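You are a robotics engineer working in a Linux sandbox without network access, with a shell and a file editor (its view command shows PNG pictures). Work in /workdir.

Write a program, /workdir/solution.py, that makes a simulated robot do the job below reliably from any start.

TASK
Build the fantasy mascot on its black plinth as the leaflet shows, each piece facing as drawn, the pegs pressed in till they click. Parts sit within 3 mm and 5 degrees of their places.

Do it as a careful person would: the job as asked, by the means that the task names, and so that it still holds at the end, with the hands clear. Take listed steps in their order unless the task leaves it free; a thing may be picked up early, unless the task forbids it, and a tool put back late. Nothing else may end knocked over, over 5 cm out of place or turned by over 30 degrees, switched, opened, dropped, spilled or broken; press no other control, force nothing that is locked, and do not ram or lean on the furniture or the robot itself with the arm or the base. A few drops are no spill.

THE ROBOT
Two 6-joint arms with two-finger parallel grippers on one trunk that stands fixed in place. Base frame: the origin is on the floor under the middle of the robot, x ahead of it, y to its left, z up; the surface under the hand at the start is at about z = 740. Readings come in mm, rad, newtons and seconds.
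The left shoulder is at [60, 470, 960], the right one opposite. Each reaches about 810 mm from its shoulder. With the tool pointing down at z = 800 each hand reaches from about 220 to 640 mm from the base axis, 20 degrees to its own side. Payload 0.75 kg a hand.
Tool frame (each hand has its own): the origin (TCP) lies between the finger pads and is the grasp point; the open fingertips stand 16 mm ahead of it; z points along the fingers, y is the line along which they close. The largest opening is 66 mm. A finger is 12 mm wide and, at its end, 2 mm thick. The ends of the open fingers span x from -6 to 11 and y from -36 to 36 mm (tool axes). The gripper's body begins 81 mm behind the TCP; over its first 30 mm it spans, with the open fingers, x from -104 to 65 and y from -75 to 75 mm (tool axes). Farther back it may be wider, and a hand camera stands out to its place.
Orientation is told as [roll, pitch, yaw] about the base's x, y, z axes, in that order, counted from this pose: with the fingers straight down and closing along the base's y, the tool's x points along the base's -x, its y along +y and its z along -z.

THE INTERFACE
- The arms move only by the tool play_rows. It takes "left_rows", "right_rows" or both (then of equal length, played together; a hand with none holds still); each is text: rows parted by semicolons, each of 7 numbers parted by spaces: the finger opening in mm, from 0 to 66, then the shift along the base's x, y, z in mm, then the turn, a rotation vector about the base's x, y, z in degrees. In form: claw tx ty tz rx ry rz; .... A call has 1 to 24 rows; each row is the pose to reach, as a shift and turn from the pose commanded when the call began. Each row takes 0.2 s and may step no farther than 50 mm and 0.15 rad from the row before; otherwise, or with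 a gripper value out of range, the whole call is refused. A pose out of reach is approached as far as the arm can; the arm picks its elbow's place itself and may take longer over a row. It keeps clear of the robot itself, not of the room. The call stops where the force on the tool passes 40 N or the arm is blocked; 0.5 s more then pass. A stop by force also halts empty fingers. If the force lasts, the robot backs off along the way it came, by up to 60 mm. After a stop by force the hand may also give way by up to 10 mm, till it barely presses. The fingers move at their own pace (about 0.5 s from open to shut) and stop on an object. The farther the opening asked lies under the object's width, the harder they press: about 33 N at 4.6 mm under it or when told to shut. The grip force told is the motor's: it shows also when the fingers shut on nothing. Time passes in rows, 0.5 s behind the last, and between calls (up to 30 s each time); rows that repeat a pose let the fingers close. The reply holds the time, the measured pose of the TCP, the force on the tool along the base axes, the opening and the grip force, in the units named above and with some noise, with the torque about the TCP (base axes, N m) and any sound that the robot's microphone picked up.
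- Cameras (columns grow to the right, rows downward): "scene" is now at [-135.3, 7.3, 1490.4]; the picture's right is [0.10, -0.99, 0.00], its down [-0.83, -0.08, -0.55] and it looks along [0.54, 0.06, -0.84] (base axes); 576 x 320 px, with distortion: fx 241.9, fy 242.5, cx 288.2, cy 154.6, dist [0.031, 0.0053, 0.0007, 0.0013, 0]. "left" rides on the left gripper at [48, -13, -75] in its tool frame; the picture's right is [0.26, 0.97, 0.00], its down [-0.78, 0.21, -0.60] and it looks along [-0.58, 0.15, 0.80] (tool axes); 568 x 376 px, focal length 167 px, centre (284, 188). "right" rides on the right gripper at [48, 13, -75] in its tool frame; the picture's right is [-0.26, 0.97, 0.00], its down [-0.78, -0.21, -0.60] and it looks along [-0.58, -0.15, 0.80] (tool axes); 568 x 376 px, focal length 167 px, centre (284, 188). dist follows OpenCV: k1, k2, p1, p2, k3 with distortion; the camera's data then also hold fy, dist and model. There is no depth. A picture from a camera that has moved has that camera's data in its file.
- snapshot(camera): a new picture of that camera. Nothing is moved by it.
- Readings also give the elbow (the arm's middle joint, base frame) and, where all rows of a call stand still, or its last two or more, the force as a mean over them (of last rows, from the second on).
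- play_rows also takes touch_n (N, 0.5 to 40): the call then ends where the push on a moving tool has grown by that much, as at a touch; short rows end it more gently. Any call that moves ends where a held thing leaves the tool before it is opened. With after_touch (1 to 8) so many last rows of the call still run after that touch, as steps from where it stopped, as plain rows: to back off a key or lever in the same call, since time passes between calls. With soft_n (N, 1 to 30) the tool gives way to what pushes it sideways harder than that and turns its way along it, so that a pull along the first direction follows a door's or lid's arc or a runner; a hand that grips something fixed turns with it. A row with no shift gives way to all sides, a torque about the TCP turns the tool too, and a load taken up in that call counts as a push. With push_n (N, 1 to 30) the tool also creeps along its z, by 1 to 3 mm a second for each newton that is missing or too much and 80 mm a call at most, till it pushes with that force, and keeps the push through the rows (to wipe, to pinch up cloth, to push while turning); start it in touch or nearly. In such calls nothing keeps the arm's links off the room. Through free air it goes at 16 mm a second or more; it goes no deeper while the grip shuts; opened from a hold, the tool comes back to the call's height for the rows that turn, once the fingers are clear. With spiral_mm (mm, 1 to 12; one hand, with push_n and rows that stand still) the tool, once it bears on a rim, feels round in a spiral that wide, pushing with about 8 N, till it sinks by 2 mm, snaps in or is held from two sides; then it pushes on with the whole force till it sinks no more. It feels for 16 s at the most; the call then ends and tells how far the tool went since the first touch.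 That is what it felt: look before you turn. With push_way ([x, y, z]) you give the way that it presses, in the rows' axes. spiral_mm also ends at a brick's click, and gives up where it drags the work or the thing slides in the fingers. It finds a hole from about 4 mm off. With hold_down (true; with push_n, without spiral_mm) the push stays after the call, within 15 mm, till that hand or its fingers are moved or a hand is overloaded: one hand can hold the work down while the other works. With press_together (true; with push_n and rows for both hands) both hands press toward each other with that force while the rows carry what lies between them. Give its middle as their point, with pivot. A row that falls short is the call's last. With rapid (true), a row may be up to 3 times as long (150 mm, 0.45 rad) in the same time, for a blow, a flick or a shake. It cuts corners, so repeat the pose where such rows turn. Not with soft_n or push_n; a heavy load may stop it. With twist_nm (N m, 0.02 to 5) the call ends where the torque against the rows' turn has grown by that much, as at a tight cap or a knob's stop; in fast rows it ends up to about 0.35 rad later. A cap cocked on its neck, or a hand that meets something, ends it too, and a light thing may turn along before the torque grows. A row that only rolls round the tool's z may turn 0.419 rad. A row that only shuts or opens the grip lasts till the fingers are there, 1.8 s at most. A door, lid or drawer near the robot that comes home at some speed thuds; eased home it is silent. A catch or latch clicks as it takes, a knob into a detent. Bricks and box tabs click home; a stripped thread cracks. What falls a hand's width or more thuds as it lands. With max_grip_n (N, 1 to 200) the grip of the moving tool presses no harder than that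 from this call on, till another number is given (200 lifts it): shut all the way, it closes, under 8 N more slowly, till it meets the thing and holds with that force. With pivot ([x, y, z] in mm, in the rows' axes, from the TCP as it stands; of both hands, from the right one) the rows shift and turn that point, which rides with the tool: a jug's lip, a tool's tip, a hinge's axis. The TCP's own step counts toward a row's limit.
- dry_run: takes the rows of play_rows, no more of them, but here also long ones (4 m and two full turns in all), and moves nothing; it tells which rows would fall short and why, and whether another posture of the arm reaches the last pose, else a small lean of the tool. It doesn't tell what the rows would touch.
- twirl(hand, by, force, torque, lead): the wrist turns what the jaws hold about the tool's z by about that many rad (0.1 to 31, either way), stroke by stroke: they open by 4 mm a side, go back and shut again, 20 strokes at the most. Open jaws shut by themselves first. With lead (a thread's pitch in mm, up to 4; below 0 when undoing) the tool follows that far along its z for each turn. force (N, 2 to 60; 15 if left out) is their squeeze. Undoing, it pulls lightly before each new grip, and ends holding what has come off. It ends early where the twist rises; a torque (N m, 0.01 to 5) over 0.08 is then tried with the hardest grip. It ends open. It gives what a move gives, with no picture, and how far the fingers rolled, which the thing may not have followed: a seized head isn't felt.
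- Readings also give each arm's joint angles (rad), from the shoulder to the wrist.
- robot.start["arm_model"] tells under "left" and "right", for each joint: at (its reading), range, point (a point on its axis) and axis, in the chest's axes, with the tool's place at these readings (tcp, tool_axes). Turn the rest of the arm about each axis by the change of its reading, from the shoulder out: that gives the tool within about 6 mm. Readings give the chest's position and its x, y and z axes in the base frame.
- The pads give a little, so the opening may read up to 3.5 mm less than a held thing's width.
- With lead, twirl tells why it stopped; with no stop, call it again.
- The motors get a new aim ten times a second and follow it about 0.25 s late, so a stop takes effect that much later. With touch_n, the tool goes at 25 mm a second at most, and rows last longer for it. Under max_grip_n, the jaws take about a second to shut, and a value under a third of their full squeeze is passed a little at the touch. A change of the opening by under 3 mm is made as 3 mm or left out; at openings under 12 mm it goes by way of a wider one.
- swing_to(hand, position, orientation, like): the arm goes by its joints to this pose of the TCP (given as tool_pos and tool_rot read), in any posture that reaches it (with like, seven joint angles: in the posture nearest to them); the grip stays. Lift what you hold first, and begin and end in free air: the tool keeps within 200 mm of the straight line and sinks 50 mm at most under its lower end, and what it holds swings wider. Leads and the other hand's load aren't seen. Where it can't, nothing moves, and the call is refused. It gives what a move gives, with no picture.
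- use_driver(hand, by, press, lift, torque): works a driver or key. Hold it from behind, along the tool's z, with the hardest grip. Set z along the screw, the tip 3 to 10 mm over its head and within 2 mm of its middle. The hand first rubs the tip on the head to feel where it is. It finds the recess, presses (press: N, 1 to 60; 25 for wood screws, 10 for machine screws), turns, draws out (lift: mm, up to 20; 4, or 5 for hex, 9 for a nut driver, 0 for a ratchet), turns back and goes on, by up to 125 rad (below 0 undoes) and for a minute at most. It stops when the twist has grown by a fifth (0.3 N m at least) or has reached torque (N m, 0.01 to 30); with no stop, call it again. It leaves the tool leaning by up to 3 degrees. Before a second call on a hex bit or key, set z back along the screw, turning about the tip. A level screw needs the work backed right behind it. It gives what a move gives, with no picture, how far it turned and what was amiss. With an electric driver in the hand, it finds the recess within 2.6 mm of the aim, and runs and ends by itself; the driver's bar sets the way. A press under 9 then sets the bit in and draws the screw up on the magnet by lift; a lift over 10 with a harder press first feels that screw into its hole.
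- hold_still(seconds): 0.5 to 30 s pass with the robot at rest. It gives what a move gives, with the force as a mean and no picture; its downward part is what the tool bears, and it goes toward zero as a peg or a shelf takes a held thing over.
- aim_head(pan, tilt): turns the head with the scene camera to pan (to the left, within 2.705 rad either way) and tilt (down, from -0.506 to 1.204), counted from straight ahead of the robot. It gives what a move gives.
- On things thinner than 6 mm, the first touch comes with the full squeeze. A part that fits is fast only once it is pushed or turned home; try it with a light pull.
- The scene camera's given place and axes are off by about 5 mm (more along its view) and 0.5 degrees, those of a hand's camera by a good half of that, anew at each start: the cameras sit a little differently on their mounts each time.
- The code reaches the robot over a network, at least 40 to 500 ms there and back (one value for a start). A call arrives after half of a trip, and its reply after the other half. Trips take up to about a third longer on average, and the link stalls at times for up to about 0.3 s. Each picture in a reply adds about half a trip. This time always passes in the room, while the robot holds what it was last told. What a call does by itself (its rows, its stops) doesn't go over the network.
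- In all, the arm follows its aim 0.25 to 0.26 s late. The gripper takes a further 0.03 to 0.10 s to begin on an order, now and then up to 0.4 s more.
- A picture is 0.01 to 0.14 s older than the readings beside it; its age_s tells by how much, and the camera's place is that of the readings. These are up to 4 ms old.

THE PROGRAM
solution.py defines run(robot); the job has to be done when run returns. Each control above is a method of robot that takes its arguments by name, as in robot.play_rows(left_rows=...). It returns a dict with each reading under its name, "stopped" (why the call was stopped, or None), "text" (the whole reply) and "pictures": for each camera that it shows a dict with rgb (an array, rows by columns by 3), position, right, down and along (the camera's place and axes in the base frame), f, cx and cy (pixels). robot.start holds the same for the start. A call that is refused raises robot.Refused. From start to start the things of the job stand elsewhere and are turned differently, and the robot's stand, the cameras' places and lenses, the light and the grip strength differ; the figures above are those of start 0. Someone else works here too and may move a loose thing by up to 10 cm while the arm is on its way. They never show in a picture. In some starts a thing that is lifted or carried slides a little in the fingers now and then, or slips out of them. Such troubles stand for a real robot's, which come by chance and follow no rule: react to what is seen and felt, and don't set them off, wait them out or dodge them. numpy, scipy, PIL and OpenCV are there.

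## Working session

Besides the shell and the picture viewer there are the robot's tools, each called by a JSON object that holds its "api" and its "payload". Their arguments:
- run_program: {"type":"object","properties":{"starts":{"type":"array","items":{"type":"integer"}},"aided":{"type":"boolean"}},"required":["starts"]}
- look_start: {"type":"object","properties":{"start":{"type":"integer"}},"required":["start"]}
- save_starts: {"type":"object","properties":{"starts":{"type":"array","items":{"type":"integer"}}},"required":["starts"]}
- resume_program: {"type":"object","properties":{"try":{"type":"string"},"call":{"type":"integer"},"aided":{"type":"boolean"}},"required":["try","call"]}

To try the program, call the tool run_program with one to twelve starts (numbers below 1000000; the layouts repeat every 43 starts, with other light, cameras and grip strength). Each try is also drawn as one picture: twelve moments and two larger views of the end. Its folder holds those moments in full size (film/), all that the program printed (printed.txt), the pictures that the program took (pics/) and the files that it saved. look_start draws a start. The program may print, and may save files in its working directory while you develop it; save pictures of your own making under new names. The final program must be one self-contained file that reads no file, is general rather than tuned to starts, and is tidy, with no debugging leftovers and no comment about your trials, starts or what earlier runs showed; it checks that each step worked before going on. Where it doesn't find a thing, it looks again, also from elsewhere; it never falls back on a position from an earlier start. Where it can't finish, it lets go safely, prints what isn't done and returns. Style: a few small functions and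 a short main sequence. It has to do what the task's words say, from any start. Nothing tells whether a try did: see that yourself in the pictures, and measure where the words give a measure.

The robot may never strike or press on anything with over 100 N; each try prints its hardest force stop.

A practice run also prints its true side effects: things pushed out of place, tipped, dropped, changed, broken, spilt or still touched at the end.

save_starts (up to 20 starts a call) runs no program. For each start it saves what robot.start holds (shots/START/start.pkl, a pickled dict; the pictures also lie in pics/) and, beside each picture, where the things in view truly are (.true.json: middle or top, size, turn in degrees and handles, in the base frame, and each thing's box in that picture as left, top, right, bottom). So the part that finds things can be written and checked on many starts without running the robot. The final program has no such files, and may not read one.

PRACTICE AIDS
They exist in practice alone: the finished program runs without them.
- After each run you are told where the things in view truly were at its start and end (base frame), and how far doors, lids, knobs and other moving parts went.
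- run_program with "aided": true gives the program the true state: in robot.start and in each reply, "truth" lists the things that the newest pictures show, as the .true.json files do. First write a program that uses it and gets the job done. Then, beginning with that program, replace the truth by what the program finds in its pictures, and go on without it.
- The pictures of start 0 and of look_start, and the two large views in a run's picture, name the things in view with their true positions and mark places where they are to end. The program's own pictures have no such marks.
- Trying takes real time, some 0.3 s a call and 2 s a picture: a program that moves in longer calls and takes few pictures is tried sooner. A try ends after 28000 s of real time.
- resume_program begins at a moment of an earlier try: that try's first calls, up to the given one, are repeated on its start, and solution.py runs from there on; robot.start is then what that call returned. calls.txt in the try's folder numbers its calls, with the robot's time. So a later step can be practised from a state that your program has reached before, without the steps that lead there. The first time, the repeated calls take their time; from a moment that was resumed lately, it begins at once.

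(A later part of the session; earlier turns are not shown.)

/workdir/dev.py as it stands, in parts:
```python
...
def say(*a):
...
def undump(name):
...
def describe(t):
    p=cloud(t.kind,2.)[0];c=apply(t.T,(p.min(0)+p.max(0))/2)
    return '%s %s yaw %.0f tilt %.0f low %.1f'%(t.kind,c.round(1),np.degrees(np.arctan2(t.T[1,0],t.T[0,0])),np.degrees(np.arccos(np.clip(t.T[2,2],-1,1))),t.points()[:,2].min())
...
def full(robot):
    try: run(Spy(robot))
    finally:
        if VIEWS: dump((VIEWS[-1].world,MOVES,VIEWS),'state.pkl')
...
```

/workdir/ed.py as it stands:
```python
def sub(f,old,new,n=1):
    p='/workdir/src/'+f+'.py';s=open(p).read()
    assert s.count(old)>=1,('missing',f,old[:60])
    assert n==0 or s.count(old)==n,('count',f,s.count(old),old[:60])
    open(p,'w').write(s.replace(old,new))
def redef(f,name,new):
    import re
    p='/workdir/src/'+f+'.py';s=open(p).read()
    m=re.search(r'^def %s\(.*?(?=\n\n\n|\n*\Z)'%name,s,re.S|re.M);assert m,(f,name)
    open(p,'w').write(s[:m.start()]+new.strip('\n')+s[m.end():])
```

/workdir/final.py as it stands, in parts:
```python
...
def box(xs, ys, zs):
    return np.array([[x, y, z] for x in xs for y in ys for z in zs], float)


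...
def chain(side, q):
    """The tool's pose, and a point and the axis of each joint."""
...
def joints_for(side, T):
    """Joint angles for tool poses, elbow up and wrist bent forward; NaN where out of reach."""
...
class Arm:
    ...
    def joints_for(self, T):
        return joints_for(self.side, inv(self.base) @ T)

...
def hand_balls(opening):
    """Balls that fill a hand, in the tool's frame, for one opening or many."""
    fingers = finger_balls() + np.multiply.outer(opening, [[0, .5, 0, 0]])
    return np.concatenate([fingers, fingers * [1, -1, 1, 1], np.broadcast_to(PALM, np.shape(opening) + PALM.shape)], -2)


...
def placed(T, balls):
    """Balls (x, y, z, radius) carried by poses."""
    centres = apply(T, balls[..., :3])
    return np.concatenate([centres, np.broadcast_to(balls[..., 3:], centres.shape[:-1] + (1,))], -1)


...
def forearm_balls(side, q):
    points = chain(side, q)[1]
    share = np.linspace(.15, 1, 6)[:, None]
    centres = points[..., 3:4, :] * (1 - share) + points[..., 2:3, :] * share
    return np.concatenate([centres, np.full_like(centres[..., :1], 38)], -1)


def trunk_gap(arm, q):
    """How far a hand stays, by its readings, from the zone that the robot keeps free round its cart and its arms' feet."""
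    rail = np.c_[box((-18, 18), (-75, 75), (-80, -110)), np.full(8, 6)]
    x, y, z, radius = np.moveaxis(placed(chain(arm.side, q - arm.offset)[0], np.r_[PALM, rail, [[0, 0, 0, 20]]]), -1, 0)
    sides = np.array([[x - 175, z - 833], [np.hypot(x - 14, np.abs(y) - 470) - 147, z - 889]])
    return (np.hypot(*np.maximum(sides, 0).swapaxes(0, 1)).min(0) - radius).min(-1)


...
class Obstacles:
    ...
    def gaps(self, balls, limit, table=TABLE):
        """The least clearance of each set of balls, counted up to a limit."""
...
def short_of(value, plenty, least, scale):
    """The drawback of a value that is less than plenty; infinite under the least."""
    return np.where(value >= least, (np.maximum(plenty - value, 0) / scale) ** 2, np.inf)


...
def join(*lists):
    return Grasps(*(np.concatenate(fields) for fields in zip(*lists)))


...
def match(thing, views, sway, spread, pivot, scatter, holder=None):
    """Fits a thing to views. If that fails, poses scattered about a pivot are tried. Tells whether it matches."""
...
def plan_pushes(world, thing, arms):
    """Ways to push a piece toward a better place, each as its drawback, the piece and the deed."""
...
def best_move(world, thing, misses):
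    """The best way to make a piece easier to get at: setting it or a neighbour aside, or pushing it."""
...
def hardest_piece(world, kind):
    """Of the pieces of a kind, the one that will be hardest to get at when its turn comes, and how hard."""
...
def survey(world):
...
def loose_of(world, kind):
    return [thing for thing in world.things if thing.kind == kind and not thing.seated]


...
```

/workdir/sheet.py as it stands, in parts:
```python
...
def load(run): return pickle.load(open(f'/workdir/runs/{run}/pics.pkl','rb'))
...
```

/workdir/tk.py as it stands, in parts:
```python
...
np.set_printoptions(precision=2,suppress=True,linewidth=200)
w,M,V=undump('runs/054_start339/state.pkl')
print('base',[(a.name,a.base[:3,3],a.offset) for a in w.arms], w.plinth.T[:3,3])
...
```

```bash
cd /workdir && grep -n "trunk_gap" src/*.py | cut -c1-170; sed -n 1,112p src/o_plan.py; sed -n 1,136p src/n_grasp.py | sed -n '1,12p;60,136p'; python3 - <<'EOF'
import glob,json
seen={}
for f in glob.glob('/workdir/shots/*/pics/*scene*.true.json'):
    s=int(f.split('/')[3]);d=json.load(open(f))
    L=d if isinstance(d,list) else d.get('things',d)
    for t in L:
        if 'body' in t.get('name',''): seen[s%43]=([round(x) for x in t['middle']],t.get('turn_deg',t.get('turn')))
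print(len(seen),sorted(seen.items(),key=lambda kv:kv[1][0][0])[:8])
EOF
```

```text
src/k_move.py:24:def trunk_gap(arm, q):
src/k_move.py:78:        trunk = trunk_gap(arm, q)
src/o_plan.py:73:    rest = np.minimum(obstacles.gaps(forearm_balls(arm.side, q), 25), 4 * trunk_gap(arm, q)).min(0)
# ---------------------------------------------------------------- planning the way of a piece

BACK, RISE, HAND_OVER = 42., 30., 2.5
PLAYS = np.array([8., 5.5, 3.])
Seat = namedtuple('Seat', 'kind host place')
# The leaflet's steps: each piece with the one that it sits on, and its place on that.
SEATS = [Seat(*row) for row in (
    *[(kind, 'plinth', (x, y, 0)) for kind, x in (('front leg', -44), ('hind leg', 42)) for y in (-17, 17)],
    ('body', 'plinth', (.5, 0, 86.8)),
    *[('spine', 'body', (-29.5 + 19 * k, 0, z)) for k, z in enumerate((34.6, 37.4, 39, 39.6, 36.3))],
    ('tail', 'body', (65.8, 0, 29.7)), ('flame', 'tail', (23.9, 0, 64.9)),
    ('neck', 'body', (-58.1, 0, 30.8)), ('head', 'neck', (-28.1, 0, 58.8)),
    ('left horn', 'head', (5.6, -10, 22.7)), ('right horn', 'head', (5.6, 10, 22.7)),
    ('left ear', 'head', (31.2, -12, 23.8)), ('right ear', 'head', (31.2, 12, 23.8)),
    ('left wing', 'body', (-20.3, -17, 33)), ('right wing', 'body', (-20.3, 17, 33)))]
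STEPS = [list(step) for _, step in groupby(SEATS, lambda seat: seat.kind.split()[-1])]
# Where a piece's joint lies in its own frame, if not at the origin.
JOINTS = {'body': (0, 0, -28.6), 'head': (16.4, 0, -18.8)}
# Where the fingertips may press on top of a piece.
SPOTS = {'body': [(-44, 0), (42, 0), (0, 0)], 'head': [(16.4, 0)]}


def host_of(world, seat):
    return next(thing for thing in world.things if thing.kind == seat.host)


def goal_of(world, seat):
    return host_of(world, seat).T @ shift(*seat.place)


def blueprint(world):
    """The pieces as they will stand in the finished mascot, in the leaflet's order."""
    things = [world.plinth]
    for seat in SEATS:
        host = next(thing for thing in things if thing.kind == seat.host)
        things.append(Thing(seat.kind, host.T @ shift(*seat.place)))
    return things[1:]


def short_of(value, plenty, least, scale):
    """The drawback of a value that is less than plenty; infinite under the least."""
    return np.where(value >= least, (np.maximum(plenty - value, 0) / scale) ** 2, np.inf)


def cheapest(costs, count):
    """The indices of the least of the finite costs."""
    return np.argsort(costs)[:min(np.isfinite(costs).sum(), count)]


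def strain(arm, grasps, T, floor=TABLE):
    """The drawback of the postures in which an arm comes to a piece at T, holds it and raises it."""
    tools = T @ grasps.G
    q = arm.joints_for(np.array([tools, tools @ shift(z=-BACK), shift(z=RISE) @ tools]))
    ups = tools[:, 2]
    tips = ups @ [PAD_MIDDLE, 0, 16, 1] - 6 * np.abs(ups[:, 0]) - (grasps.passage / 2 + 6) * np.abs(ups[:, 1])
    palm = (ups[:, :3] @ PALM[:, :3].T - PALM[:, 3]).min(1) + ups[:, 3]
    return short_of(slack(q).min(0), .25, 0, .15) + short_of(tips - floor, 1.5, -3, 1.5) + short_of(palm - floor, 6, 1.2, 5)


def crowding(obstacles, arm, grasps, T, floor=None):
    """The drawback of the lack of room round a hand at a piece, and the best opening to come or go with.

    At a piece that lies on a floor, the fingers want more play and may brush the neighbours.
    """
    care, least, floor = (1, -3.5, floor) if floor else (.3, 0, TABLE)
    tools = T @ grasps.G
    lane = tools @ pose(p=np.outer([0, -12, -BACK], UP))[:, None]
    openings = np.where(grasps.passage > 0, np.clip(grasps.passage + 2 * PLAYS[:, None], 12, 66), grasps.width)
    shut = obstacles.gaps(placed(pose(p=np.outer([0, RISE / 2], UP))[:, None] @ tools, padded_hand(grasps.width)), 5, floor - 7)
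    gaps = np.array([obstacles.gaps(placed(lane, padded_hand(opening)), 5, floor - 7).min(0) for opening in openings])
    costs = short_of(np.minimum(gaps, shut.min(0)), 5, least, 2.8) + care * short_of(openings - grasps.passage, 16 * (grasps.passage > 0), 0, 9)
    q = arm.joints_for(lane[::2])
    rest = np.minimum(obstacles.gaps(forearm_balls(arm.side, q), 25), 4 * trunk_gap(arm, q)).min(0)
    return costs.min(0) + short_of(rest, 25, 5, 20), openings[costs.argmin(0), np.arange(len(tools))]


def leverage(kind, grasps):
    """The drawback of pressing a piece in from beside its joint, from far above it, or where the fingers slide."""
    lever = apply(grasps.G, np.array([PAD_MIDDLE, 0, 8])) - JOINTS.get(kind, 0)
    aside, above = norm(lever[:, :2]), lever[:, 2] + 8
    return (aside / 22) ** 2 + (np.maximum(aside - .3 * above, 0) / 10) ** 2 + (above / 80) ** 2 + (
        np.clip(.15 - grasps.wedge, 0, .4) / .2) ** 2


def seatable(obstacles, arm, kind, grasps, goal, count):
    """Those grasps in which an arm can seat a piece, with the drawbacks of that added."""
    grasps = grasps.plus(strain(arm, grasps, goal) + leverage(kind, grasps)).varied(count)
    return grasps.plus(crowding(obstacles, arm, grasps, goal)[0]) if len(grasps.cost) else grasps


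def liftable(obstacles, arm, thing, grasps, count):
    """Those grasps in which an arm can lift a piece, with the drawbacks of that added."""
    floor = floor_of(thing)
    grasps = grasps.plus(strain(arm, grasps, thing.T, floor)).varied(count)
    return grasps.plus(crowding(obstacles, arm, grasps, thing.T, floor)[0]) if len(grasps.cost) else grasps


def clash(givers, takers):
    """For each pair of grasps, the drawback of both hands holding the piece at once."""
    def fingers(grasps):
        spans = [placed(grasps.G, hand_balls(opening)) for opening in (grasps.width, grasps.passage + 10)]
        balls = np.concatenate([spans[0], spans[1][:, :-len(PALM)]], 1).astype(np.float32)
        balls[..., 3] += np.minimum(.35 * balls[..., 3], 5)
        return balls
    facing = givers.G[:, :3, 2] @ takers.G[:, :3, 2].T
    gaps, others = np.full(facing.shape, -1.), fingers(takers)
    for i, balls in enumerate(fingers(givers)):
        chosen = others[facing[i] < .5]
        between = cdist(chosen.reshape(-1, 4)[:, :3], balls[:, :3]) - balls[:, 3]
        gaps[i, facing[i] < .5] = (between.min(1).reshape(chosen.shape[:2]) - chosen[..., 3]).min(1)
    return short_of(gaps, 6, 1, 3.5) + short_of(-facing, 0, -.5, .5)

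# ---------------------------------------------------------------- ways to hold a piece

PAD_MIDDLE = 4.
# How far from its middle a heavy piece can be held without swinging.
BALANCE = {'body': 14, 'head': 30}
# From which width on a piece is held by its narrow ends.
NARROW_ENDS = {'hind leg': 30}


class Grasps(namedtuple('Grasps', 'G width passage wedge cost skew')):
    """Poses of the tool in a piece's frame, the widths held, the widths that the fingers pass, how much
    the width grows if the fingers slide down, their drawbacks, and how they are turned off square."""


def relief(points, cell, places):
    """How far points stand out along +y and along -y at places (x, z)."""
    size = int(240 / cell)
    u, v = np.clip(points[:, ::2] / cell + size / 2 + .5, 0, size - 1).astype(int).T
    maps = np.full((2, size * size), -9, np.float32)
    for side, image in zip((1, -1), maps):
        np.maximum.at(image, v * size + u, side * points[:, 1].astype(np.float32))
    places = (places / cell + size / 2).astype(np.float32)
    return np.array([cv2.remap(image.reshape(size, size), places, None, cv2.INTER_LINEAR) for image in maps])


def unsteadiness(kind, points, width):
    """The drawback of holding a piece along y by keen edges or from end to end, so that it may twist out."""
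    keen = np.clip(width / np.ptp(points[np.abs(points[:, 2]) < 3, 0]) - 2, 0, 1)
    return 3 * np.maximum(keen, width > NARROW_ENDS.get(kind, np.inf))


@lru_cache
def grasps_of(kind):
    """All grasps in which the pads meet a piece squarely."""
    step = 2. if length_of(kind) > 150 else 1.
    angles, depths = np.array(list(product(np.arange(24) * np.pi / 12, (13, 10.5, 7, 2)))).T
    tools = pose(spin(1, angles)) @ pose(p=np.c_[-PAD_MIDDLE + 0 * depths, 0 * depths, -depths])
    spots = np.array([pad_spots(margin) for margin in (0, 2.5, -2.5, 0)])
    places, found = apply(tools, spots.reshape(-1, 3))[..., ::2], []
    for frame in stations(kind):
        slid = places - np.outer(np.repeat([0, 0, 0, 5], spots.shape[1]), frame[2, :3:2])
        points = apply(inv(frame), cloud(kind, step)[0])
        heights = relief(points, 1.3 * step, slid).reshape(2, len(tools), 4, -1)
        pad = heights[:, :, 0] - spots[0, :, 1]
        reach, outer, inner, below = np.moveaxis((heights - spots[..., 1]).max(3), 2, 0)
        shares = np.maximum(pad - reach[..., None] + .4, 0)
        touch = shares @ spots[0] / shares.sum(2, keepdims=True)
        width, middle = reach.sum(0), (reach[0] - reach[1]) / 2
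        passage = 2 * np.maximum(heights[0, :, :2].max((1, 2)) - middle, heights[1, :, :2].max((1, 2)) + middle)
        cost = (np.maximum(outer - reach, 0) ** 2).sum(0) + (np.maximum(width - inner.sum(0), 0) / .7) ** 2
        cost += (norm(touch[0] - touch[1]) / (2 + width / 8)) ** 2 + (np.maximum(8 - width, 0) / 3) ** 2
        cost += (np.maximum(np.abs(touch[..., 2].mean(0) - 3) - 4, 0) / 7) ** 2
        wedge = (below.sum(0) - width) / 5
        G = frame @ tools @ pose(p=np.outer(middle, [0, 1, 0]))
        fields = G, width, passage, wedge, cost + unsteadiness(kind, points, width), 0 * G[:, 0, :3]
        found.append([field[(cost < 3) & (passage < 62)] for field in fields])
    grasps = join(*found)
    tips = apply(inv(grasps.G), hull_of(kind)[::3] + middle_of(kind))
    grasps = grasps.take(~((tips[..., 2] < -60) & (np.abs(tips[..., 0]) < 70)).any(1))
    lever = norm(apply(inv(grasps.G), middle_of(kind))[:, ::2] - [PAD_MIDDLE, 3]) / BALANCE.get(kind, np.inf)
    grasps = grasps.plus(np.where(lever < 2.5, lever ** 2, np.inf))
    grasps = join(grasps, grasps._replace(G=grasps.G @ pose(spin(2, np.pi), [2 * PAD_MIDDLE, 0, 0])))
    from_camera = cKDTree(cloud(kind, 3.)[0]).query(apply(grasps.G, np.array([48, 0, -75])))[0]
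    return grasps.plus(short_of(from_camera, 55, 28, 20))


def about_pads(turns):
    return pose(turn(turns), [PAD_MIDDLE, 0, 10]) @ shift(-PAD_MIDDLE, 0, -10)


@lru_cache
def pinches_of(kind):
    """The square grasps, and skewed ones that are good enough to carry a piece a little way."""
    square, count = grasps_of(kind), 20000
    odds = np.exp(-square.cost) / square.width
    grasps = square.take(RANDOM.choice(len(odds), count, p=odds / odds.sum()))
    skew = RANDOM.uniform(-.6, .6, (count, 3)) * [1, 0, 1] * np.minimum(18 / grasps.width, 1)[:, None]
    G = grasps.G @ pose(p=RANDOM.uniform([-4, 0, -1.5], [4, 0, 0], (count, 3))) @ about_pads(skew)
    points, passages, misses = cloud(kind, 1.2 + length_of(kind) / 120)[0].astype(np.float32), [], []
    for some in np.split(inv(G).astype(np.float32), 200):
        x, y, z = np.moveaxis(some[:, :3, :3] @ points.T + some[:, :3, 3:], 1, 0)
        within = np.minimum(6 + .24 * (16 - z) - np.abs(x - PAD_MIDDLE), 16 - z)
        outer, inner = (np.array([((side * y + np.minimum(z, 0) / 7) * (within > margin)).max(1) for side in (1, -1)])
                        for margin in (-2, 1))
        passages += list(2 * (np.abs(y) * (within > -2)).max(1))
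        misses += list(((outer - inner) ** 2).sum(0))
    passage = np.maximum(passages, grasps.passage)
    costs = 1.5 + (norm(skew) / .22) ** 2 + np.array(misses) / 3
    return join(square, grasps._replace(G=G, passage=passage, skew=skew).plus(np.where((costs < 14) & (passage < 62), costs, np.inf)))Traceback (most recent call last):
  File "<stdin>", line 7, in <module>
KeyError: 'middle'
```

```bash
cd /workdir && sed -n 12,60p src/n_grasp.py; sed -n 112,170p src/o_plan.py; python3 - <<'EOF'
import glob,json
seen={}
fs=glob.glob('/workdir/shots/*/pics/*scene*.true.json')
print(str(json.load(open(fs[0])))[:400])
for f in fs:
    s=int(f.split('/')[3]);d=json.load(open(f))
    L=d if isinstance(d,list) else d.get('things',d)
    for t in L:
        if 'body' in t.get('name',''):
            k=[k for k in t if 'middle' in k][0];u=[k for k in t if 'turn' in k][0]
            seen[s%43]=([round(x) for x in t[k]],t[u])
print(len(seen),sorted(seen.items(),key=lambda kv:kv[1][0][0])[:8])
EOF
ls runs/054_start339/*.pkl | tr '\n' ' ' | sed 's#runs/054_start339/##g'
```

```text
    the width grows if the fingers slide down, their drawbacks, and how they are turned off square."""

    def take(self, chosen):
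        return Grasps(*(field[chosen] for field in self))

    def plus(self, cost):
        return self._replace(cost=self.cost + cost).take(np.isfinite(cost))

    def varied(self, count):
        """The best grasps, no two of them alike."""
        marks = np.c_[self.G[:, :3, 3] / 7, self.G[:, :3, :3].reshape(-1, 9) / .45]
        order, chosen = np.argsort(self.cost), []
        while len(order) and len(chosen) < count:
            chosen.append(order[0])
            order = order[norm(marks[order] - marks[order[0]]) > 1]
        return self.take(np.array(chosen, int))


def fingertips(places):
    """Random poses of the shut hand in which its tips end on places."""
    bearings, rolls, heights = RANDOM.uniform([-np.pi, -np.pi, .52], [np.pi, np.pi, 1], (len(places), 3)).T
    R = spin(2, bearings) @ spin(1, np.arccos(heights)) @ DOWN @ spin(2, rolls)
    G = pose(R, places + np.outer(np.abs(R[:, 2, :2]) @ [6, 2], UP)) @ shift(-PAD_MIDDLE, 0, -16)
    return Grasps(G, *np.zeros((3, len(G))), 3 - 3 * heights, 0 * places)


def stations(kind):
    """Frames along a piece and its pegs: z runs along it, y is a line for the fingers to close on."""
    part = part_of(kind)
    rings = skin(part, np.linspace(0, 1, 200)[:, None], np.arange(4) * part['repeats'] / 4)
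    line, wide = rings[:, ::2].mean(1), max(rings[100, :2] - rings[100, 2:], key=norm)
    length = np.r_[0, np.cumsum(norm(np.diff(line, axis=0)))]
    frames = []
    for i in np.searchsorted(length, np.arange(4, length[-1] - 4, 3 + length[-1] / 25)):
        along = unit(line[i + 1] - line[i - 1])
        for z in [along] + [UP] * int(.5 < along[2] < .97):
            y = unit(np.cross(z, wide))
            frames += list(pose(np.c_[np.cross(y, z), y, z] @ spin(2, np.arange(12) * np.pi / 12), line[i]))
    for x, y, root, tip, _ in part.get('pegs', ()):
        frames += [pose(spin(2, k * np.pi / 2), [x, y, z]) for k in range(2) for z in np.linspace(root, tip, 9)[4:7]]
    return frames


def pad_spots(margin):
    """Points (x, how far it lies back, z) of a finger's inner face, with a margin round it."""
    z = np.minimum(np.r_[20, 14, 12, 10, 8, 6, 4, 1, -2, -6:-60:-5], 16 + margin)
    x0, x1, back, _ = finger_section(z)
    return np.vstack([np.c_[x0 - margin + (x1 - x0 + 2 * margin) * k, back, z] for k in np.linspace(0, 1, 7)])



def takers(obstacles, arm, kind, goal, hand_overs):
    """The grasps with which an arm may take over a piece, with the drawbacks of all that follows."""
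    grasps = grasps_of(kind)
    found = seatable(obstacles, arm, kind, grasps, goal, 250).varied(40)
    if hand_overs > 1:
        found = join(found, passed_on(grasps.varied(150), takers(obstacles, arm.other, kind, goal, 1)).varied(40))
    return found.plus(np.full(len(found.cost), HAND_OVER))


def passed_on(grasps, following):
    return grasps.plus((clash(grasps, following) + following.cost).min(1, initial=np.inf))


def join(*lists):
    return Grasps(*(np.concatenate(fields) for fields in zip(*lists)))


def lowest_of(thing):
    points = thing.points()
    return points[points[:, 2].argmin()]


def in_rack(world, points):
    """Which points lie within a rack."""
    return np.any([beyond(planes, points) < -3 for planes in world.blocks()[:len(world.racks)]], 0)


def floor_of(thing):
    """The table's height at a piece."""
    low = lowest_of(thing)[2]
    return low if low < TABLE + 4 else TABLE


def unlike(grasps, tried):
    """The grasps with a drawback for being like ones that were tried."""
    return grasps.plus(sum(np.exp(-norm(grasps.G[:, :3, 3] - G[:3, 3]) ** 2 / 200 - norm(grasps.G[:, :3, 2] - G[:3, 2]) ** 2)
                           * 3 * (grasps.G[:, :3, 1] @ G[:3, 1]) ** 2 for G in tried) + 0 * grasps.cost)


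def plan_picks(world, thing, goal, tried=()):
    """Ways to pick a piece up, each as its drawback, the arm and the grasp."""
    obstacles, floor, plans = Obstacles(world, [thing]), floor_of(thing), []
    for hand_overs, arm in product((0, 1, 2), world.arms):
        if min([plan[0] for plan in plans], default=np.inf) < hand_overs * HAND_OVER + 1.5:
            break
        grasps = grasps_of(thing.kind)
        grasps = unlike(grasps.plus(2 * grasps.cost * in_rack(world, lowest_of(thing))), tried)
        grasps = grasps.plus(strain(arm, grasps, thing.T, floor))
        if hand_overs == 0:
            grasps = seatable(obstacles, arm, thing.kind, grasps, goal, 200)
        grasps = grasps.varied(200)
        if len(grasps.cost):
            grasps = grasps.plus(crowding(obstacles, arm, grasps, thing.T, floor)[0]).varied(30)
        if hand_overs and len(grasps.cost):
            grasps = passed_on(grasps, takers(obstacles, arm.other, thing.kind, goal, hand_overs))
        plans += [(grasps.cost[i], arm, grasps.take([i]), hand_overs) for i in np.argsort(grasps.cost)[:4]]
    return sorted(plans, key=lambda plan: plan[0])
{'time_s': 0.0, 'things': [{'name': 'mascot plinth', 'centre': [415.0, 80.0, 751.0], 'size': [210.0, 110.0, 22.0], 'yaw': -90.0, 'tilt': 0, 'foot_top_z': [740.0, 762.0], 'box': [281, 151, 333, 183]}, {'name': 'mascot body', 'centre': [310.0, 296.0, 773.0], 'size': [170.0, 58.0, 66.0], 'yaw': -88.0, 'tilt': 0, 'foot_top_z': [740.0, 806.0], 'box': [232, 164, 272, 183]}, {'name': 'front leg', 'centre
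ck1_269.pkl ck2_319.pkl ck3_359.pkl ck4_457.pkl ck4_786.pkl state.pkl survey.pkl trouble_375.pkl trouble_466.pkl trouble_482.pkl trouble_498.pkl trouble_514.pkl trouble_530.pkl trouble_546.pkl trouble_561.pkl trouble_576.pkl trouble_606.pkl trouble_622.pkl trouble_637.pkl trouble_653.pkl trouble_668.pkl trouble_683.pkl trouble_699.pkl trouble_715.pkl trouble_730.pkl trouble_746.pkl trouble_761.pkl trouble_776.pkl Traceback (most recent call last):
  File "<stdin>", line 10, in <module>
IndexError: list index out of range
```

```bash
cd /workdir && python3 - <<'EOF'
import glob,json
seen={}
for f in glob.glob('/workdir/shots/*/pics/*.true.json'):
    s=int(f.split('/')[3]);d=json.load(open(f))
    for t in d['things']:
        if 'mascot body' in t['name']: seen[s%43]=([round(x) for x in t['centre'][:2]],t['yaw'])
print(len(seen),sorted(seen.items(),key=lambda kv:kv[1][0][0])[:10])
EOF
cat > e.py <<'EOF'
from ed import *
redef('k_move','trunk_gap','''def trunk_gap(arm, q, opening):
    """How far a hand stays, by its readings, from the zone that the robot keeps free round its cart and its arms' feet."""
    T, rail = chain(arm.side, q - arm.offset)[0], np.c_[box((-18, 18), (-75, 75), (-80, -110)), np.full(8, 6)]
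    x, y, z, radius = np.moveaxis(np.concatenate([placed(T, rail), placed(T, hand_balls(opening))], -2), -1, 0)
    sides = np.array([[x - 175, z - 833], [np.hypot(x - 14, np.abs(y) - 470) - 147, z - 889]])
    return (np.hypot(*np.maximum(sides, 0).swapaxes(0, 1)).min(0) - radius).min(-1)
''')
sub('k_move',"trunk = trunk_gap(arm, q)","trunk = trunk_gap(arm, q, arm.claw if arm.load is None else arm.opening)")
sub('o_plan','''    q = arm.joints_for(lane[::2])
    rest = np.minimum(obstacles.gaps(forearm_balls(arm.side, q), 25), 4 * trunk_gap(arm, q)).min(0)
    return costs.min(0) + short_of(rest, 25, 5, 20), openings[costs.argmin(0), np.arange(len(tools))]
''','''    q, opening = arm.joints_for(lane[::2]), openings[costs.argmin(0), np.arange(len(tools))]
    rest = np.minimum(obstacles.gaps(forearm_balls(arm.side, q), 25), 4 * trunk_gap(arm, q, opening)).min(0)
    return costs.min(0) + short_of(rest, 25, 5, 20), opening
''')
EOF
python3 e.py; cat > tk.py <<'EOF'
exec(open('dev.py').read().split("if __name__")[0])
import re,time
np.set_printoptions(precision=2,suppress=True,linewidth=200)
w,M,V=undump('runs/054_start339/state.pkl')
ts=[float(re.match(r'\[(\d+)',l).group(1)) for l in open('runs/054_start339/say.txt') if ' CUT ' in l and "robot's body" in l]
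print([ (round(float(trunk_gap([a for a in w.arms if a.name==m[0]][0],m[1][-1],66.)),1),round(float(trunk_gap([a for a in w.arms if a.name==m[0]][0],m[3],66.)),1)) for m in M if any(abs(m[-1]-x)<1.5 for x in ts)])
w=undump('runs/054_start339/survey.pkl')[0]
b=loose_of(w,'body')[0]
print(describe(b),hardest_piece(w,'body')[1])
t=time.time();c,th,deed=best_move(w,b,0);print(c,th.kind,deed and deed.func.__name__,time.time()-t)
for p in plan_pushes(w,b,w.arms): print(p[0],p[2].args[1].name,p[2].args[3].G[0].round(2),p[2].args[3].width,p[2].args[5])
EOF
python3 tk.py 2>&1 | cut -c1-260 | tail -50
```

```text
43 [(38, ([211, 98], 83.0)), (39, ([233, 186], -71.0)), (36, ([257, 174], -89.0)), (19, ([258, 135], -79.0)), (13, ([264, 81], -85.0)), (8, ([266, 165], 99.0)), (14, ([271, 187], -71.0)), (42, ([274, 38], 87.0)), (41, ([275, 303], -94.0)), (31, ([275, 187], -75.0))]
[(36.0, 35.6), (61.2, 61.6), (60.8, 61.2), (-5.5, -2.0), (-5.5, -0.3), (-5.5, 1.6), (8.5, 9.4), (-5.5, -0.2), (-5.5, 1.6), (-4.8, 3.6), (-5.5, 1.8), (10.1, 10.6), (-5.5, -1.2), (-5.5, -0.5), (-5.5, -0.8), (-5.5, 2.2), (-5.5, 2.0), (-5.5, -1.4), (6.1, 6.6)]
body [203.4  99.9 771.3] yaw 83 tilt 0 low 737.6 30.0
18.873414976524327 body push 40.73390460014343
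```

```bash
cd /workdir && for s in 054_start342 054_start346 053_start304; do echo == $s; grep "SEAT spine\|SEAT flame" runs/$s/say.txt | sed 's/to plinth.*//' | cut -c1-130; done; T=$(grep "SEAT spine" runs/054_start342/say.txt | head -1 | sed 's/\[\([0-9]*\).*/\1/'); ./lg 054_start342 $((T-100)) $T "PLAN|match|measure|off|seen|down|PRESSED|SEAT|stay" 40 190
```

```text
== 054_start342
[1391 322] SEAT spine clicks 0 True [-0.1  0.3  1.1] mm [0.6 0.1 1.1] deg [ 8.4  0.3 40.1] 
[1417 325] SEAT spine clicks 0 True [ 0.1 -0.1  1. ] mm [-0.3 -0.4  0.6] deg [ 8.6 -0.1 40. ] 
[1446 327] SEAT spine clicks 1 True [0.4 0.6 0.5] mm [-0.2 -1.   1.8] deg [ 8.9  0.6 39.5] 
[1565 356] SEAT spine clicks 1 True [-0.1  0.3  0. ] mm [ 0.9 -0.3 -1.1] deg [27.4  0.3 39.6] 
[1684 382] SEAT spine clicks 1 True [-0.  -0.  -0.1] mm [-0.2 -0.3 -0.2] deg [-10.5  -0.   37.3] 
[1778 397] SEAT spine clicks 1 True [ 0.  -0.3  0.1] mm [-0.6 -0.6 -0.3] deg [-29.5  -0.3  34.7] 
[1921 413] SEAT spine clicks 0 True [-0.  -0.   1.3] mm [-0.1 -0.1  2.5] deg [46.5 -0.  37.6] 
[1964 418] SEAT spine clicks 1 True [-0.1  0.1 -0.1] mm [ 0.  -0.2  0.9] deg [46.4  0.1 36.2] 
[2216 456] SEAT flame clicks 1 True [-0.3 -0.1  0.3] mm [ 0.1 -0.6  0.9] deg [23.6 -0.1 65.2] 
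== 054_start346
[1248 329] SEAT spine clicks 1 True [-0.2  0.5 -0.3] mm [1.7 0.1 2.4] deg [ 8.3  0.5 38.7] 
[1344 351] SEAT spine clicks 1 True [ 0.4  0.3 -0.1] mm [ 0.2 -0.9  2. ] deg [27.9  0.3 39.5] 
[1440 369] SEAT spine clicks 1 True [-0.   0.2 -0.4] mm [-0.2 -0.4 -0.7] deg [-10.5   0.2  37. ] 
[1544 389] SEAT spine clicks 1 True [ 0.2  0.3 -0. ] mm [-0.1 -0.7  1.2] deg [-29.3   0.3  34.6] 
[1645 402] SEAT spine clicks 0 True [-0.   0.4  1. ] mm [ 0.3 -0.2  0.1] deg [46.5  0.4 37.3] 
[1683 405] SEAT spine clicks 1 True [-0.4 -0.  -0.2] mm [ 0.2  0.3 -0.3] deg [46.1 -0.  36.1] 
[1900 433] SEAT flame clicks 1 True [-0.4 -0.3  0.9] mm [ 0.9 -1.5  2.2] deg [23.5 -0.3 65.8] 
== 053_start304
[1226 346] SEAT spine clicks 1 True [ 0.   0.1 -0.1] mm [ 0.5 -0.4 -1.6] deg [ 8.5  0.1 38.9] 
[1351 374] SEAT spine clicks 1 True [-0.1 -0.1  0.1] mm [ 0.4  0.4 -1.2] deg [27.4 -0.1 39.7] 
[1432 392] SEAT spine clicks 1 True [ 0.4 -0.8 -0.2] mm [-2.2 -1.6  0.9] deg [-10.1  -0.8  37.2] 
[1519 406] SEAT spine clicks 1 True [ 0.4 -0.3  0.1] mm [-0.5 -1.4  1.3] deg [-29.1  -0.3  34.7] 
[1636 416] SEAT spine clicks 0 True [0.  0.1 1.1] mm [ 0.3 -0.4 -1.3] deg [46.5  0.1 37.4] 
[1679 422] SEAT spine clicks 0 True [ 0.7 -0.5  1. ] mm [-0.2 -0.3  0.7] deg [47.2 -0.5 37.3] 
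[1718 430] SEAT spine clicks 0 True [0.1 0.  1.1] mm [-0.2 -0.3 -1.6] deg [46.6  0.  37.4] 
[1747 433] SEAT spine clicks 1 True [-0.2 -0.2 -0.1] mm [ 0.1  0.3 -0.5] deg [46.3 -0.2 36.2] 
[1951 455] SEAT flame clicks 0 True [-0.6  0.3  1.5] mm [ 0.1 -0.4  1.2] deg [23.3  0.3 66.4] 
[1980 457] SEAT flame clicks 1 True [ 0.2 -0.  -0.1] mm [ 0.1 -0.  -1.3] deg [24.1 -0.  64.8] 
[1299 308] match spine [0.166] [443.] [0.1 1.1 -0.4] mm [0.1 -0.7 -0.2] deg
[1299 315] PLAN spine (8.5, 0, 39) left 0 burden 2.2 cost 3.8 at [6. 0. 9.] z [0.5 -0. -0.87] y [0. -1. 0.] w 8 p 9 wedge -0.03 spine [342. -92.3 772.3] yaw -87 tilt 1 low 750.3
[1313 315] match spine [0.158] [220.] [0.2 1.2 -0.9] mm [0.2 -0.1 0.1] deg
[1340 315] match spine [0.237] [305.] [0.9 -0.9 -0.8] mm [-2.6 -3.6 1.7] deg
[1340 315] stay 2.073111366697457
[1364 321] measure [0.225 0.107] [927. 38207.] piece [-0.9 0.1 0.5] mm [0.1 2.4 -2.7] deg host [0. 0.2 -0.5] mm [0. -0. 0.] deg
[1364 321] off [-2.14 -0.32 23.56] [-0.2 2.6 -2.6]
[1368 321] off [-1.2 -0.1 17.54] [0.1 0. -0. ]
[1369 321] off [-1.27 -0.15 18.14] [-0. 0.1 -0.2]
[1370 321] off [0.25 1.24 20.04] [0.1 -0.3 0.2]
[1372 321] off [-0.97 0.65 19.02] [0.2 0.1 -0.2]
[1373 321] off [0.09 -0.43 18.54] [-0.2 0. 0.3]
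[1377 321] down [1.505 0.117 1.967] [-0.001 -0.002 -0.001]
[1377 322] measure [0.196 0.115] [599. 23091.] piece [-0.3 1. 0.1] mm [2.1 2.3 2.7] deg host [1. 0.2 0.1] mm [0. 0. -0.1] deg
[1377 322] seen True [0.067 0.848 1.7 ] [0.036 0.037 0.05 ]
[1386 322] PRESSED 22.0 of 23 [-0. 0.1 -1. ] [0.7 0.4 -1.3] [3.3 -4.6 17.5] 0.0 0
[1391 322] measure [0.152 0.113] [1083. 23592.] piece [-0.6 -1. 0.8] mm [0.6 0.1 0.7] deg host [-0.5 -1.2 -0.3] mm [0. 0. -0.3] deg
[1391 322] SEAT spine clicks 0 True [-0.1 0.3 1.1] mm [0.6 0.1 1.1] deg [8.4 0.3 40.1]
```

```bash
cd /workdir && cat > tw2.py <<'EOF'
import re,numpy as np
TR={'053_start304':{27.5:-4,-10.5:3,8.5:-1,-29.5:0,46.5:-2},'054_start326':{46.5:0,-29.5:2,8.5:0,-10.5:-1,27.5:-1},
'054_start335':{8.5:0,46.5:1,27.5:1,-10.5:1,-29.5:0},'054_start341':{27.5:-2,-10.5:0,8.5:-1,-29.5:-2,46.5:1},
'054_start342':{8.5:5,46.5:0,-29.5:0,-10.5:0,27.5:-2},'054_start346':{27.5:3,-10.5:-2,8.5:0,-29.5:3},'053_start301':{-10.5:-1,46.5:-1,-29.5:-1}}
def vs(l): return [np.array([float(x) for x in m.split()]) for m in re.findall(r'\[([-0-9. e]+)\]',l)[1:]]
rows=[]
for run,tr in TR.items():
    seen=pr=None;anew='';hist=[];ms=[]
    for l in open('runs/%s/say.txt'%run):
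        if ' PLAN ' in l: anew='';hist=[];ms=[];g=l[l.index(' at '):l.index(' wedge')];ho=l.split(') ')[1].split(' burden')[0]
        if ' ANEW ' in l: anew='ANEW';g=l[l.index(' at '):l.index(' wedge')];ms=[]
        if ' match spine' in l: ms.append('m%.1f'%vs(l)[3][2])
        if ' measure ' in l: ms.append('%.1f'%vs(l)[3][2])
        if ' seen ' in l: seen=np.degrees(vs(l)[1][2])
        if '    press ' in l: pr=vs(l)[1]
        if 'SEAT spine clicks 1' in l:
            v=vs(l);x=min(tr,key=lambda k:abs(k-v[2][0]))
            if abs(x-v[2][0])<3:
                print(run[-3:],x,'truth',tr[x],'meas %.1f'%v[1][2],'press',pr,anew,ho,' '.join(ms[-5:]),re.sub(' +',' ',g))
                rows.append((tr[x],v[1][2],pr[2]))
r=np.array(rows);print(r.std(0),np.corrcoef(r.T).round(2))
EOF
python3 tw2.py | cut -c1-170; sed -n 38,48p src/b_parts.py; sed -n 60,125p dev.py | cut -c1-200
```

```text
304 8.5 truth -1 meas -1.6 press [-0.3 -0.2  0. ]  right 0 m0.1 m0.9 -1.5 1.3 -1.8  at [-2. 0. 20.] z [-0.83 0. -0.56] y [ 0. 1. -0.] w 8 p 9
304 27.5 truth -4 meas -1.2 press [ 0.3 -0.2 -0.6]  left 0 2.6 -0.9 0.2 0.8 -1.0  at [6. 0. 9.] z [ 0.5 -0. -0.87] y [ 0. 1. -0.] w 8 p 9
304 -10.5 truth 3 meas 0.9 press [-0.1 -0.1 -0.1]  right 0 -3.4 0.0 m3.3 0.0 0.8  at [-4. 0. 11.] z [-0.71 0. -0.71] y [ 0. -1. -0.] w 8 p 9
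304 -29.5 truth 0 meas 1.3 press [-0.3  0.1  0. ]  right 0 m-0.6 m-1.2 -1.0 1.9 1.3  at [ 1. 0. 18.] z [-0.59 0. -0.81] y [ 0. 1. -0.] w 9 p 9
304 46.5 truth -2 meas -0.5 press [-0.9 -0.1 -0.1] ANEW right 0 m1.4 -0.4  at [ 0. 0. 21.] z [-0.99 0. 0.1 ] y [ 0. 1. -0.] w 8 p 9
326 -29.5 truth 2 meas 2.0 press [-0.6  0.7  0.3]  right 2 m0.5 m5.4 5.3 -0.2 2.4  at [ 5. 0. 18.] z [ 0.71 -0. -0.71] y [0. 1. 0.] w 8 p 9
326 8.5 truth 0 meas -0.3 press [-0.7  0.   0.6]  right 2 m0.2 m7.7 5.1 -0.7 -0.5  at [ 5. 0. 18.] z [ 0.71 -0. -0.71] y [0. 1. 0.] w 8 p 9
326 46.5 truth 0 meas -0.7 press [0.1 1.  0. ] ANEW right 0 m-2.1 -0.9  at [ 2. 8. 21.] z [-0.24 0.97 0.09] y [ 0.9 0.26 -0.35] w 11 p 15
326 -10.5 truth -1 meas -0.6 press [-0.8  0.1  0.3]  right 0 2.0 0.1 -0.3 -0.2 -0.5  at [-2. 0. 20.] z [-0.83 0. -0.56] y [ 0. -1. -0.] w 8 p 9
326 27.5 truth -1 meas -0.4 press [-0.3  0.3  0.3]  right 0 m-2.9 m2.9 -1.8 1.0 -0.3  at [ 4. 0. 19.] z [-0.71 0. -0.71] y [ 0. -1. -0.] w 9 p 9
335 8.5 truth 0 meas -0.3 press [ 0.4  0.5 -0.5]  right 0 -0.8 0.3 m0.9 0.3 -0.3  at [ 9. -0. 16.] z [ 0.81 -0. -0.59] y [ 0. 1. -0.] w 7 p 9
335 46.5 truth 1 meas 0.1 press [ 0.5  0.5 -0.6]  right 0 -0.4 -0.4 -0.7 -0.0 -0.1  at [ 9. -0. 15.] z [ 0.71 -0. -0.71] y [0. 1. 0.] w 8 p 9
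335 -10.5 truth 1 meas 0.6 press [-0.2  0.6 -0.2] ANEW right 0 m-0.3 0.4  at [ 1. 0. 19.] z [ 0.26 -0. -0.97] y [0. 1. 0.] w 9 p 9
335 -29.5 truth 0 meas -0.7 press [ 0.2  0.5 -0.5]  right 0 m-0.0 m-1.1 -0.7 0.8 -0.9  at [ 5. 0. 18.] z [ 0.63 -0. -0.78] y [ 0. -1. 0.] w 8 p 9
335 27.5 truth 1 meas 1.9 press [ 0.5  0.7 -0.8]  right 0 m-0.6 m-0.3 -0.5 -0.7 1.8  at [ 8. -0. 14.] z [ 0.63 -0. -0.78] y [ 0. 1. -0.] w 8 p 9
341 8.5 truth -1 meas -0.5 press [ 0.1  0.3 -0. ]  right 0 m0.1 m-0.5 0.2 0.5 -0.7  at [ 9. 0. 16.] z [ 0.81 -0. -0.59] y [ 0. -1. 0.] w 7 p 9
341 46.5 truth 1 meas 0.2 press [ 0.2  0.6 -0.2]  right 0 m-1.3 m-0.5 0.7 -1.1 0.1  at [ 9. -0. 16.] z [ 0.81 -0. -0.59] y [ 0. 1. -0.] w 7 p 9
341 -10.5 truth 0 meas -0.4 press [ 0.2  0.2 -0.3]  right 0 m-0.6 m3.1 -3.7 0.2 -0.4  at [ 5. 0. 18.] z [ 0.63 -0. -0.78] y [ 0. -1. 0.] w 8 p 9
341 -29.5 truth -2 meas -0.6 press [0.1 0.9 0. ] ANEW right 0 m5.1 -0.8  at [ 1. 0. 16.] z [ 1. -0. -0.] y [-0. -1. 0.] w 8 p 9
341 27.5 truth -2 meas 0.3 press [-0.2  0.3 -0.1]  left 0 m0.4 -0.1 0.8 0.7 0.3  at [ 3. -0. 10.] z [ 0.69 -0. -0.72] y [ 0. 1. -0.] w 8 p 9
            [4.8, 3.7, 2.3, 0.4, -1.2, -2.2, -2.5, -2.1, -1.5, -0.8, -0.4, 0, 0.3, 0.5, 0.3, -0.4, -1.1, -1.4,
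                -1.4, -1.3, -1, -0.3, 0.8],
            [8.4, 15.3, 20.4, 23.7, 25.7, 27.2, 27.9, 28.4, 28.8, 29, 28.8, 28.9, 28.9, 29, 28.8, 28.7, 28.3,
                27.6, 26, 23.5, 19.7, 13.9, 6.5],
            [6.2, 15.9, 23, 27.4, 30.2, 32.1, 33.1, 34.1, 34.9, 35.6, 36.3, 37, 37.6, 38, 38, 37.3, 36, 34.4,
                32.2, 28.9, 24.2, 17.7, 9.7]]),
    'spine': dict(
        colours=('yellow', 'blue', 'red'), bands=3, repeats=4, square=0.08,
        pegs=[(0, 0, 0, -14, 6)],
        rings=[
            [0, -0.9, -0.5, 0.4, 1.6, 2.7, 4.3, 6.2, 8.2],
def ncalls(run): return int([l for l in open(f'/workdir/runs/{run}/calls.txt') if l.strip()][-1].split()[0].strip(':.'))
def revive(path,robot):
    w=undump(path)[0];w.robot=Spy(robot)
    for a in w.arms: a.astray=False;a.note(robot.start)
    return w
def shots(views,things,name,size=260):
    ims=[]
    for v in views:
        ims.append(cv2.resize(v.image,(size*568//376,size)))
        for t in things: ims+=overlay(v,t,size)
    n=len(ims)//len(views);im=np.vstack([np.hstack(ims[i:i+n]) for i in range(0,len(ims),n)]);cv2.imwrite(name+'.png',np.ascontiguousarray(im[...,::-1]))
def topmap(w,s=1.):
    im=np.full((int(560*s),int(1300*s),3),200,np.uint8)
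    P=lambda p:np.stack([(650-p[...,1])*s,(720-p[...,0])*s],-1).astype(np.int32)
    for d in w.decks(): cv2.fillConvexPoly(im,P(d),(150,130,100))
    cv2.polylines(im,[P(leaflet_corners(w.leaflet)[[0,1,5,4]])],True,(0,0,0))
    pts=np.vstack([t.points(1.) for t in w.things]);col=np.vstack([cloud(t.kind,1.)[2] for t in w.things]);o=np.argsort(pts[:,2])
    u=P(pts[o]);ok=(u>=0).all(1)&(u<im.shape[1::-1]).all(1);im[u[ok,1],u[ok,0]]=col[o][ok]
    u=P(w.clutter);ok=(u>=0).all(1)&(u<im.shape[1::-1]).all(1);im[u[ok,1],u[ok,0]]=(255,0,0)
    return im
def tell(g): return 'cost %.1f at %s z %s y %s w %.0f p %.0f wedge %.2f'%(g.cost[0],apply(g.G[0],np.array([4,0,10.])).round(0),g.G[0,:3,2].round(2),g.G[0,:3,1].round(2),g.width[0],g.passage[0],g.wedge
def report(w,thing,seat,missing):
    hosts=hosts_of(w,seat);keep=[t.T for t in [thing]+hosts]
    r=fit([[thing],hosts],both_views(w),[(2,.05),(2,.01)],(1.4,1,1,.7,.7))
    say('SEATED' if missing>=0 else 'NO SNAP %d'%missing,seat.kind,r.misfit,r.pixels,change(goal_of(w,seat),thing.T),(inv(hosts[0].T)@thing.T)[:3,3].round(1))
    for t,T in zip([thing]+hosts,keep): t.T=T
def underside(w,arm):
    t=arm.load;n=3000
    R=spin(2,RANDOM.uniform(-3.2,3.2,n))@turn(RANDOM.normal(size=(n,3))*(.3 if t.kind in('body','head') else 1))@arm.tool[:3,:3]
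    T=pose(R,[400,60*arm.side,1040]);q=joints_for(arm.side,T);down=-(T@arm.grip)[:,:3,2]
    best=q[np.argmax(np.minimum(slack(q),.2)*10+down@[0,-arm.side*.8,0])]
    make_room(w,arm,best);travel(w,arm,best,still=True);o=arm.other;old=[];out=[]
    for k in range(4):
        q,sight=viewpoints(Obstacles(w,[],[arm]),o,apply(t.T,joint_of(t.kind)),(100,150),-1.3,30000)
        c=-4*sight@t.T[:3,2]+sum(5*np.maximum(.5-norm(sight-s),0) for s in old);i=np.argmin(c);old.append(sight[i])
        travel(w,o,q[i],still=True);V=both_views(w);fit_load(arm,V);out.append((V,t.T))
    dump((w,out),'under_%s.pkl'%t.kind);travel(w,o,home(o))
def trouble_dump(w,e):
    import traceback
    say('TROUBLE',CLOCK[1],e,[f.name for f in traceback.extract_tb(e.__traceback__)]);dump((w,MOVES[-40:],VIEWS[-14:]),'trouble_%d.pkl'%CLOCK[1])
_fill,_clear_site,_hardest=fill,clear_site,hardest
def hardest(w,seats):
    try: return _hardest(w,seats)
    except StopIteration: return seats[0]
def clear_site(w):
    dump((w,),'survey.pkl');say('FOUND',len(w.things)-1,w.extent.ravel());_clear_site(w)
def fill(w,seat):
    try: return seat.host!='plinth' and not any(t.seated and t.kind==seat.host for t in w.things) or seat.kind=='body' and len(assembly(w))<5 or _fill(w,seat)
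    except Trouble as e: say('GAVE UP',e);print(e);clear_hands(w);return True
    finally: dump((w,),'ck%d_%d.pkl'%(len(assembly(w))-1,CLOCK[1]))
def full(robot):
    try: run(Spy(robot))
    finally:
        if VIEWS: dump((VIEWS[-1].world,MOVES,VIEWS),'state.pkl')
def dots(v,things,colour=(0,255,0)):
    im=np.clip(v.level(1)*1.3,0,255).astype(np.uint8).copy()
    for t in things:
        uv,z=v.project(t.points(3.)[::3]);u=uv.round().astype(int);ok=(z>10)&(u>=0).all(1)&(u<im.shape[1::-1]).all(1);im[u[ok,1],u[ok,0]]=colour
    return im
def short(robot):
    w=World(Spy(robot))
    try:
        survey(w);clear_site(w)
    finally: dump((w,),'site.pkl')
def odd_pose(w,t):
    ups=np.array(rest_attitudes(t.kind))[:,2];off=np.degrees(np.arccos(np.clip(ups@t.T[2,:3],-1,1))).min()Traceback (most recent call last):
  File "/workdir/tw2.py", line 14, in <module>
    if ' seen ' in l: seen=np.degrees(vs(l)[1][2])
                                      ~~~~~^^^
IndexError: list index out of range
```

```bash
cd /workdir && cat replay.py; sed -n 1,60p src/h_view.py; ls runs/054_start342/ | grep ck | tr '\n' ' '; ls runs/054_start342/pics | wc -l; ls runs/054_start342/pics | sed -n '400,406p'; grep -c snapshot runs/054_start342/calls.txt
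```

```text
from cases import *
import json
def view_from(w,f):
    d=json.load(open(f));name=f[:-5].split('_')[-1];d['rgb']=cv2.imread(f[:-5]+'.png')[...,::-1].copy()
    arm=next((a for a in w.arms if a.name==name),None)
    if arm:
        C=pose(Rotation.from_matrix(np.array([d[k] for k in('right','down','along')]).T).as_matrix(),d['position'])
        arm.reading=joints_for(arm.side,C@inv(lens(arm.side)));arm.other.reading=home(arm.other)
    v=View(w,name,d);v.call=int(os.path.basename(f).split('_')[0]);return v
def views_from(w,run,lo,hi):
    fs=[f for f in sorted(glob.glob(f'/workdir/runs/{run}/pics/*.json'),key=lambda f:int(os.path.basename(f).split('_')[0])) if lo<=int(os.path.basename(f).split('_')[0])<=hi and 'scene' not in f]
    return [view_from(w,f) for f in fs]
# ---------------------------------------------------------------- pictures

Fit = namedtuple('Fit', 'misfit pixels covariance frames')


class View:
    """A picture with the table's colour made grey, and the camera's pose."""

    def __init__(self, world, name, picture):
        self.world, self.f = world, picture['f']
        self.centre = np.array([picture['cx'], picture['cy']])
        self.image = picture['rgb']
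        axes = Rotation.from_matrix(np.array([picture[k] for k in ('right', 'down', 'along')]).T).as_matrix()
        self.C = pose(axes, picture['position'])
        self.arm, self.hands = next((arm for arm in world.arms if arm.name == name), None), []
        if self.arm:
            self.arm.note_pose(self.C @ inv(lens(self.arm.side)))
            self.reading = self.arm.reading
            self.hands = [(arm, arm.reading, arm.opening) for arm in world.arms]
            self.recalibrate()
        else:
            K = np.array([[self.f, 0, self.centre[0]], [0, picture.get('fy', self.f), self.centre[1]], [0, 0, 1]])
            self.image = cv2.undistort(self.image, K, np.array(picture.get('dist', np.zeros(5))))
        pixels = self.image[:150:3, ::3].reshape(-1, 3).astype(float)
        top = pixels.max(1)
        dull = (top - pixels.min(1) < .3 * top) & (top > 70) & (top < 245)
        greys = world.greys[name]
        if len(greys) < 15 and (dull.mean() > .3 or not greys):
            greys.append(np.median(pixels[dull], 0))
        self.gain = (150 / np.median(greys, 0)).astype(np.float32)

    def recalibrate(self):
        self.tool = self.arm.pose_at(self.reading + self.arm.offset)
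        self.C = self.tool @ self.arm.lens

    @lru_cache(maxsize=16)
    def level(self, scale):
        image = self.image if scale == 1 else cv2.resize(self.image, None, fx=1 / scale, fy=1 / scale,
                                                         interpolation=cv2.INTER_AREA)
        return image * self.gain

    def project(self, points):
        """Pixel places and depths of points in the base frame."""
        X = apply(inv(self.C), points)
        return X[..., :2] / np.maximum(X[..., 2:], 3) * self.f + self.centre - .5, X[..., 2]

    def drift(self, arm):
        """The move that takes what a hand holds now back to where it was in this picture."""
        return next((arm.pose_at(reading + arm.offset) @ inv(arm.tool) for each, reading, _ in self.hands if each is arm), pose())

    def sample(self, image, points, outside=0):
        """An image's values where a 2D array of points shows."""
        uv = self.project(points)[0].astype(np.float32)
        return cv2.remap(image, uv, None, cv2.INTER_LINEAR, borderValue=[outside] * 4)

    def fill(self, image, corners, value):
        """Paints where the convex solid with these corners shows."""
        uv, depth = self.project(corners)
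        if depth.max(initial=0) > 5:
            cv2.fillConvexPoly(image, cv2.convexHull(np.clip(uv, -9000, 9000).round().astype(np.int32)), float(value))
ck10_1004.pkl ck11_1084.pkl ck12_1137.pkl ck13_1174.pkl ck14_1210.pkl ck15_1279.pkl ck16_1318.pkl ck17_1368.pkl ck18_1418.pkl ck19_1466.pkl ck1_301.pkl ck20_1684.pkl ck2_498.pkl ck3_573.pkl ck4_638.pkl ck5_671.pkl ck6_770.pkl ck7_818.pkl ck8_867.pkl ck9_907.pkl 1002
1514_left.png
1515_right.json
1515_right.png
1517_left.json
1517_left.png
1522_right.json
1522_right.png
498
```

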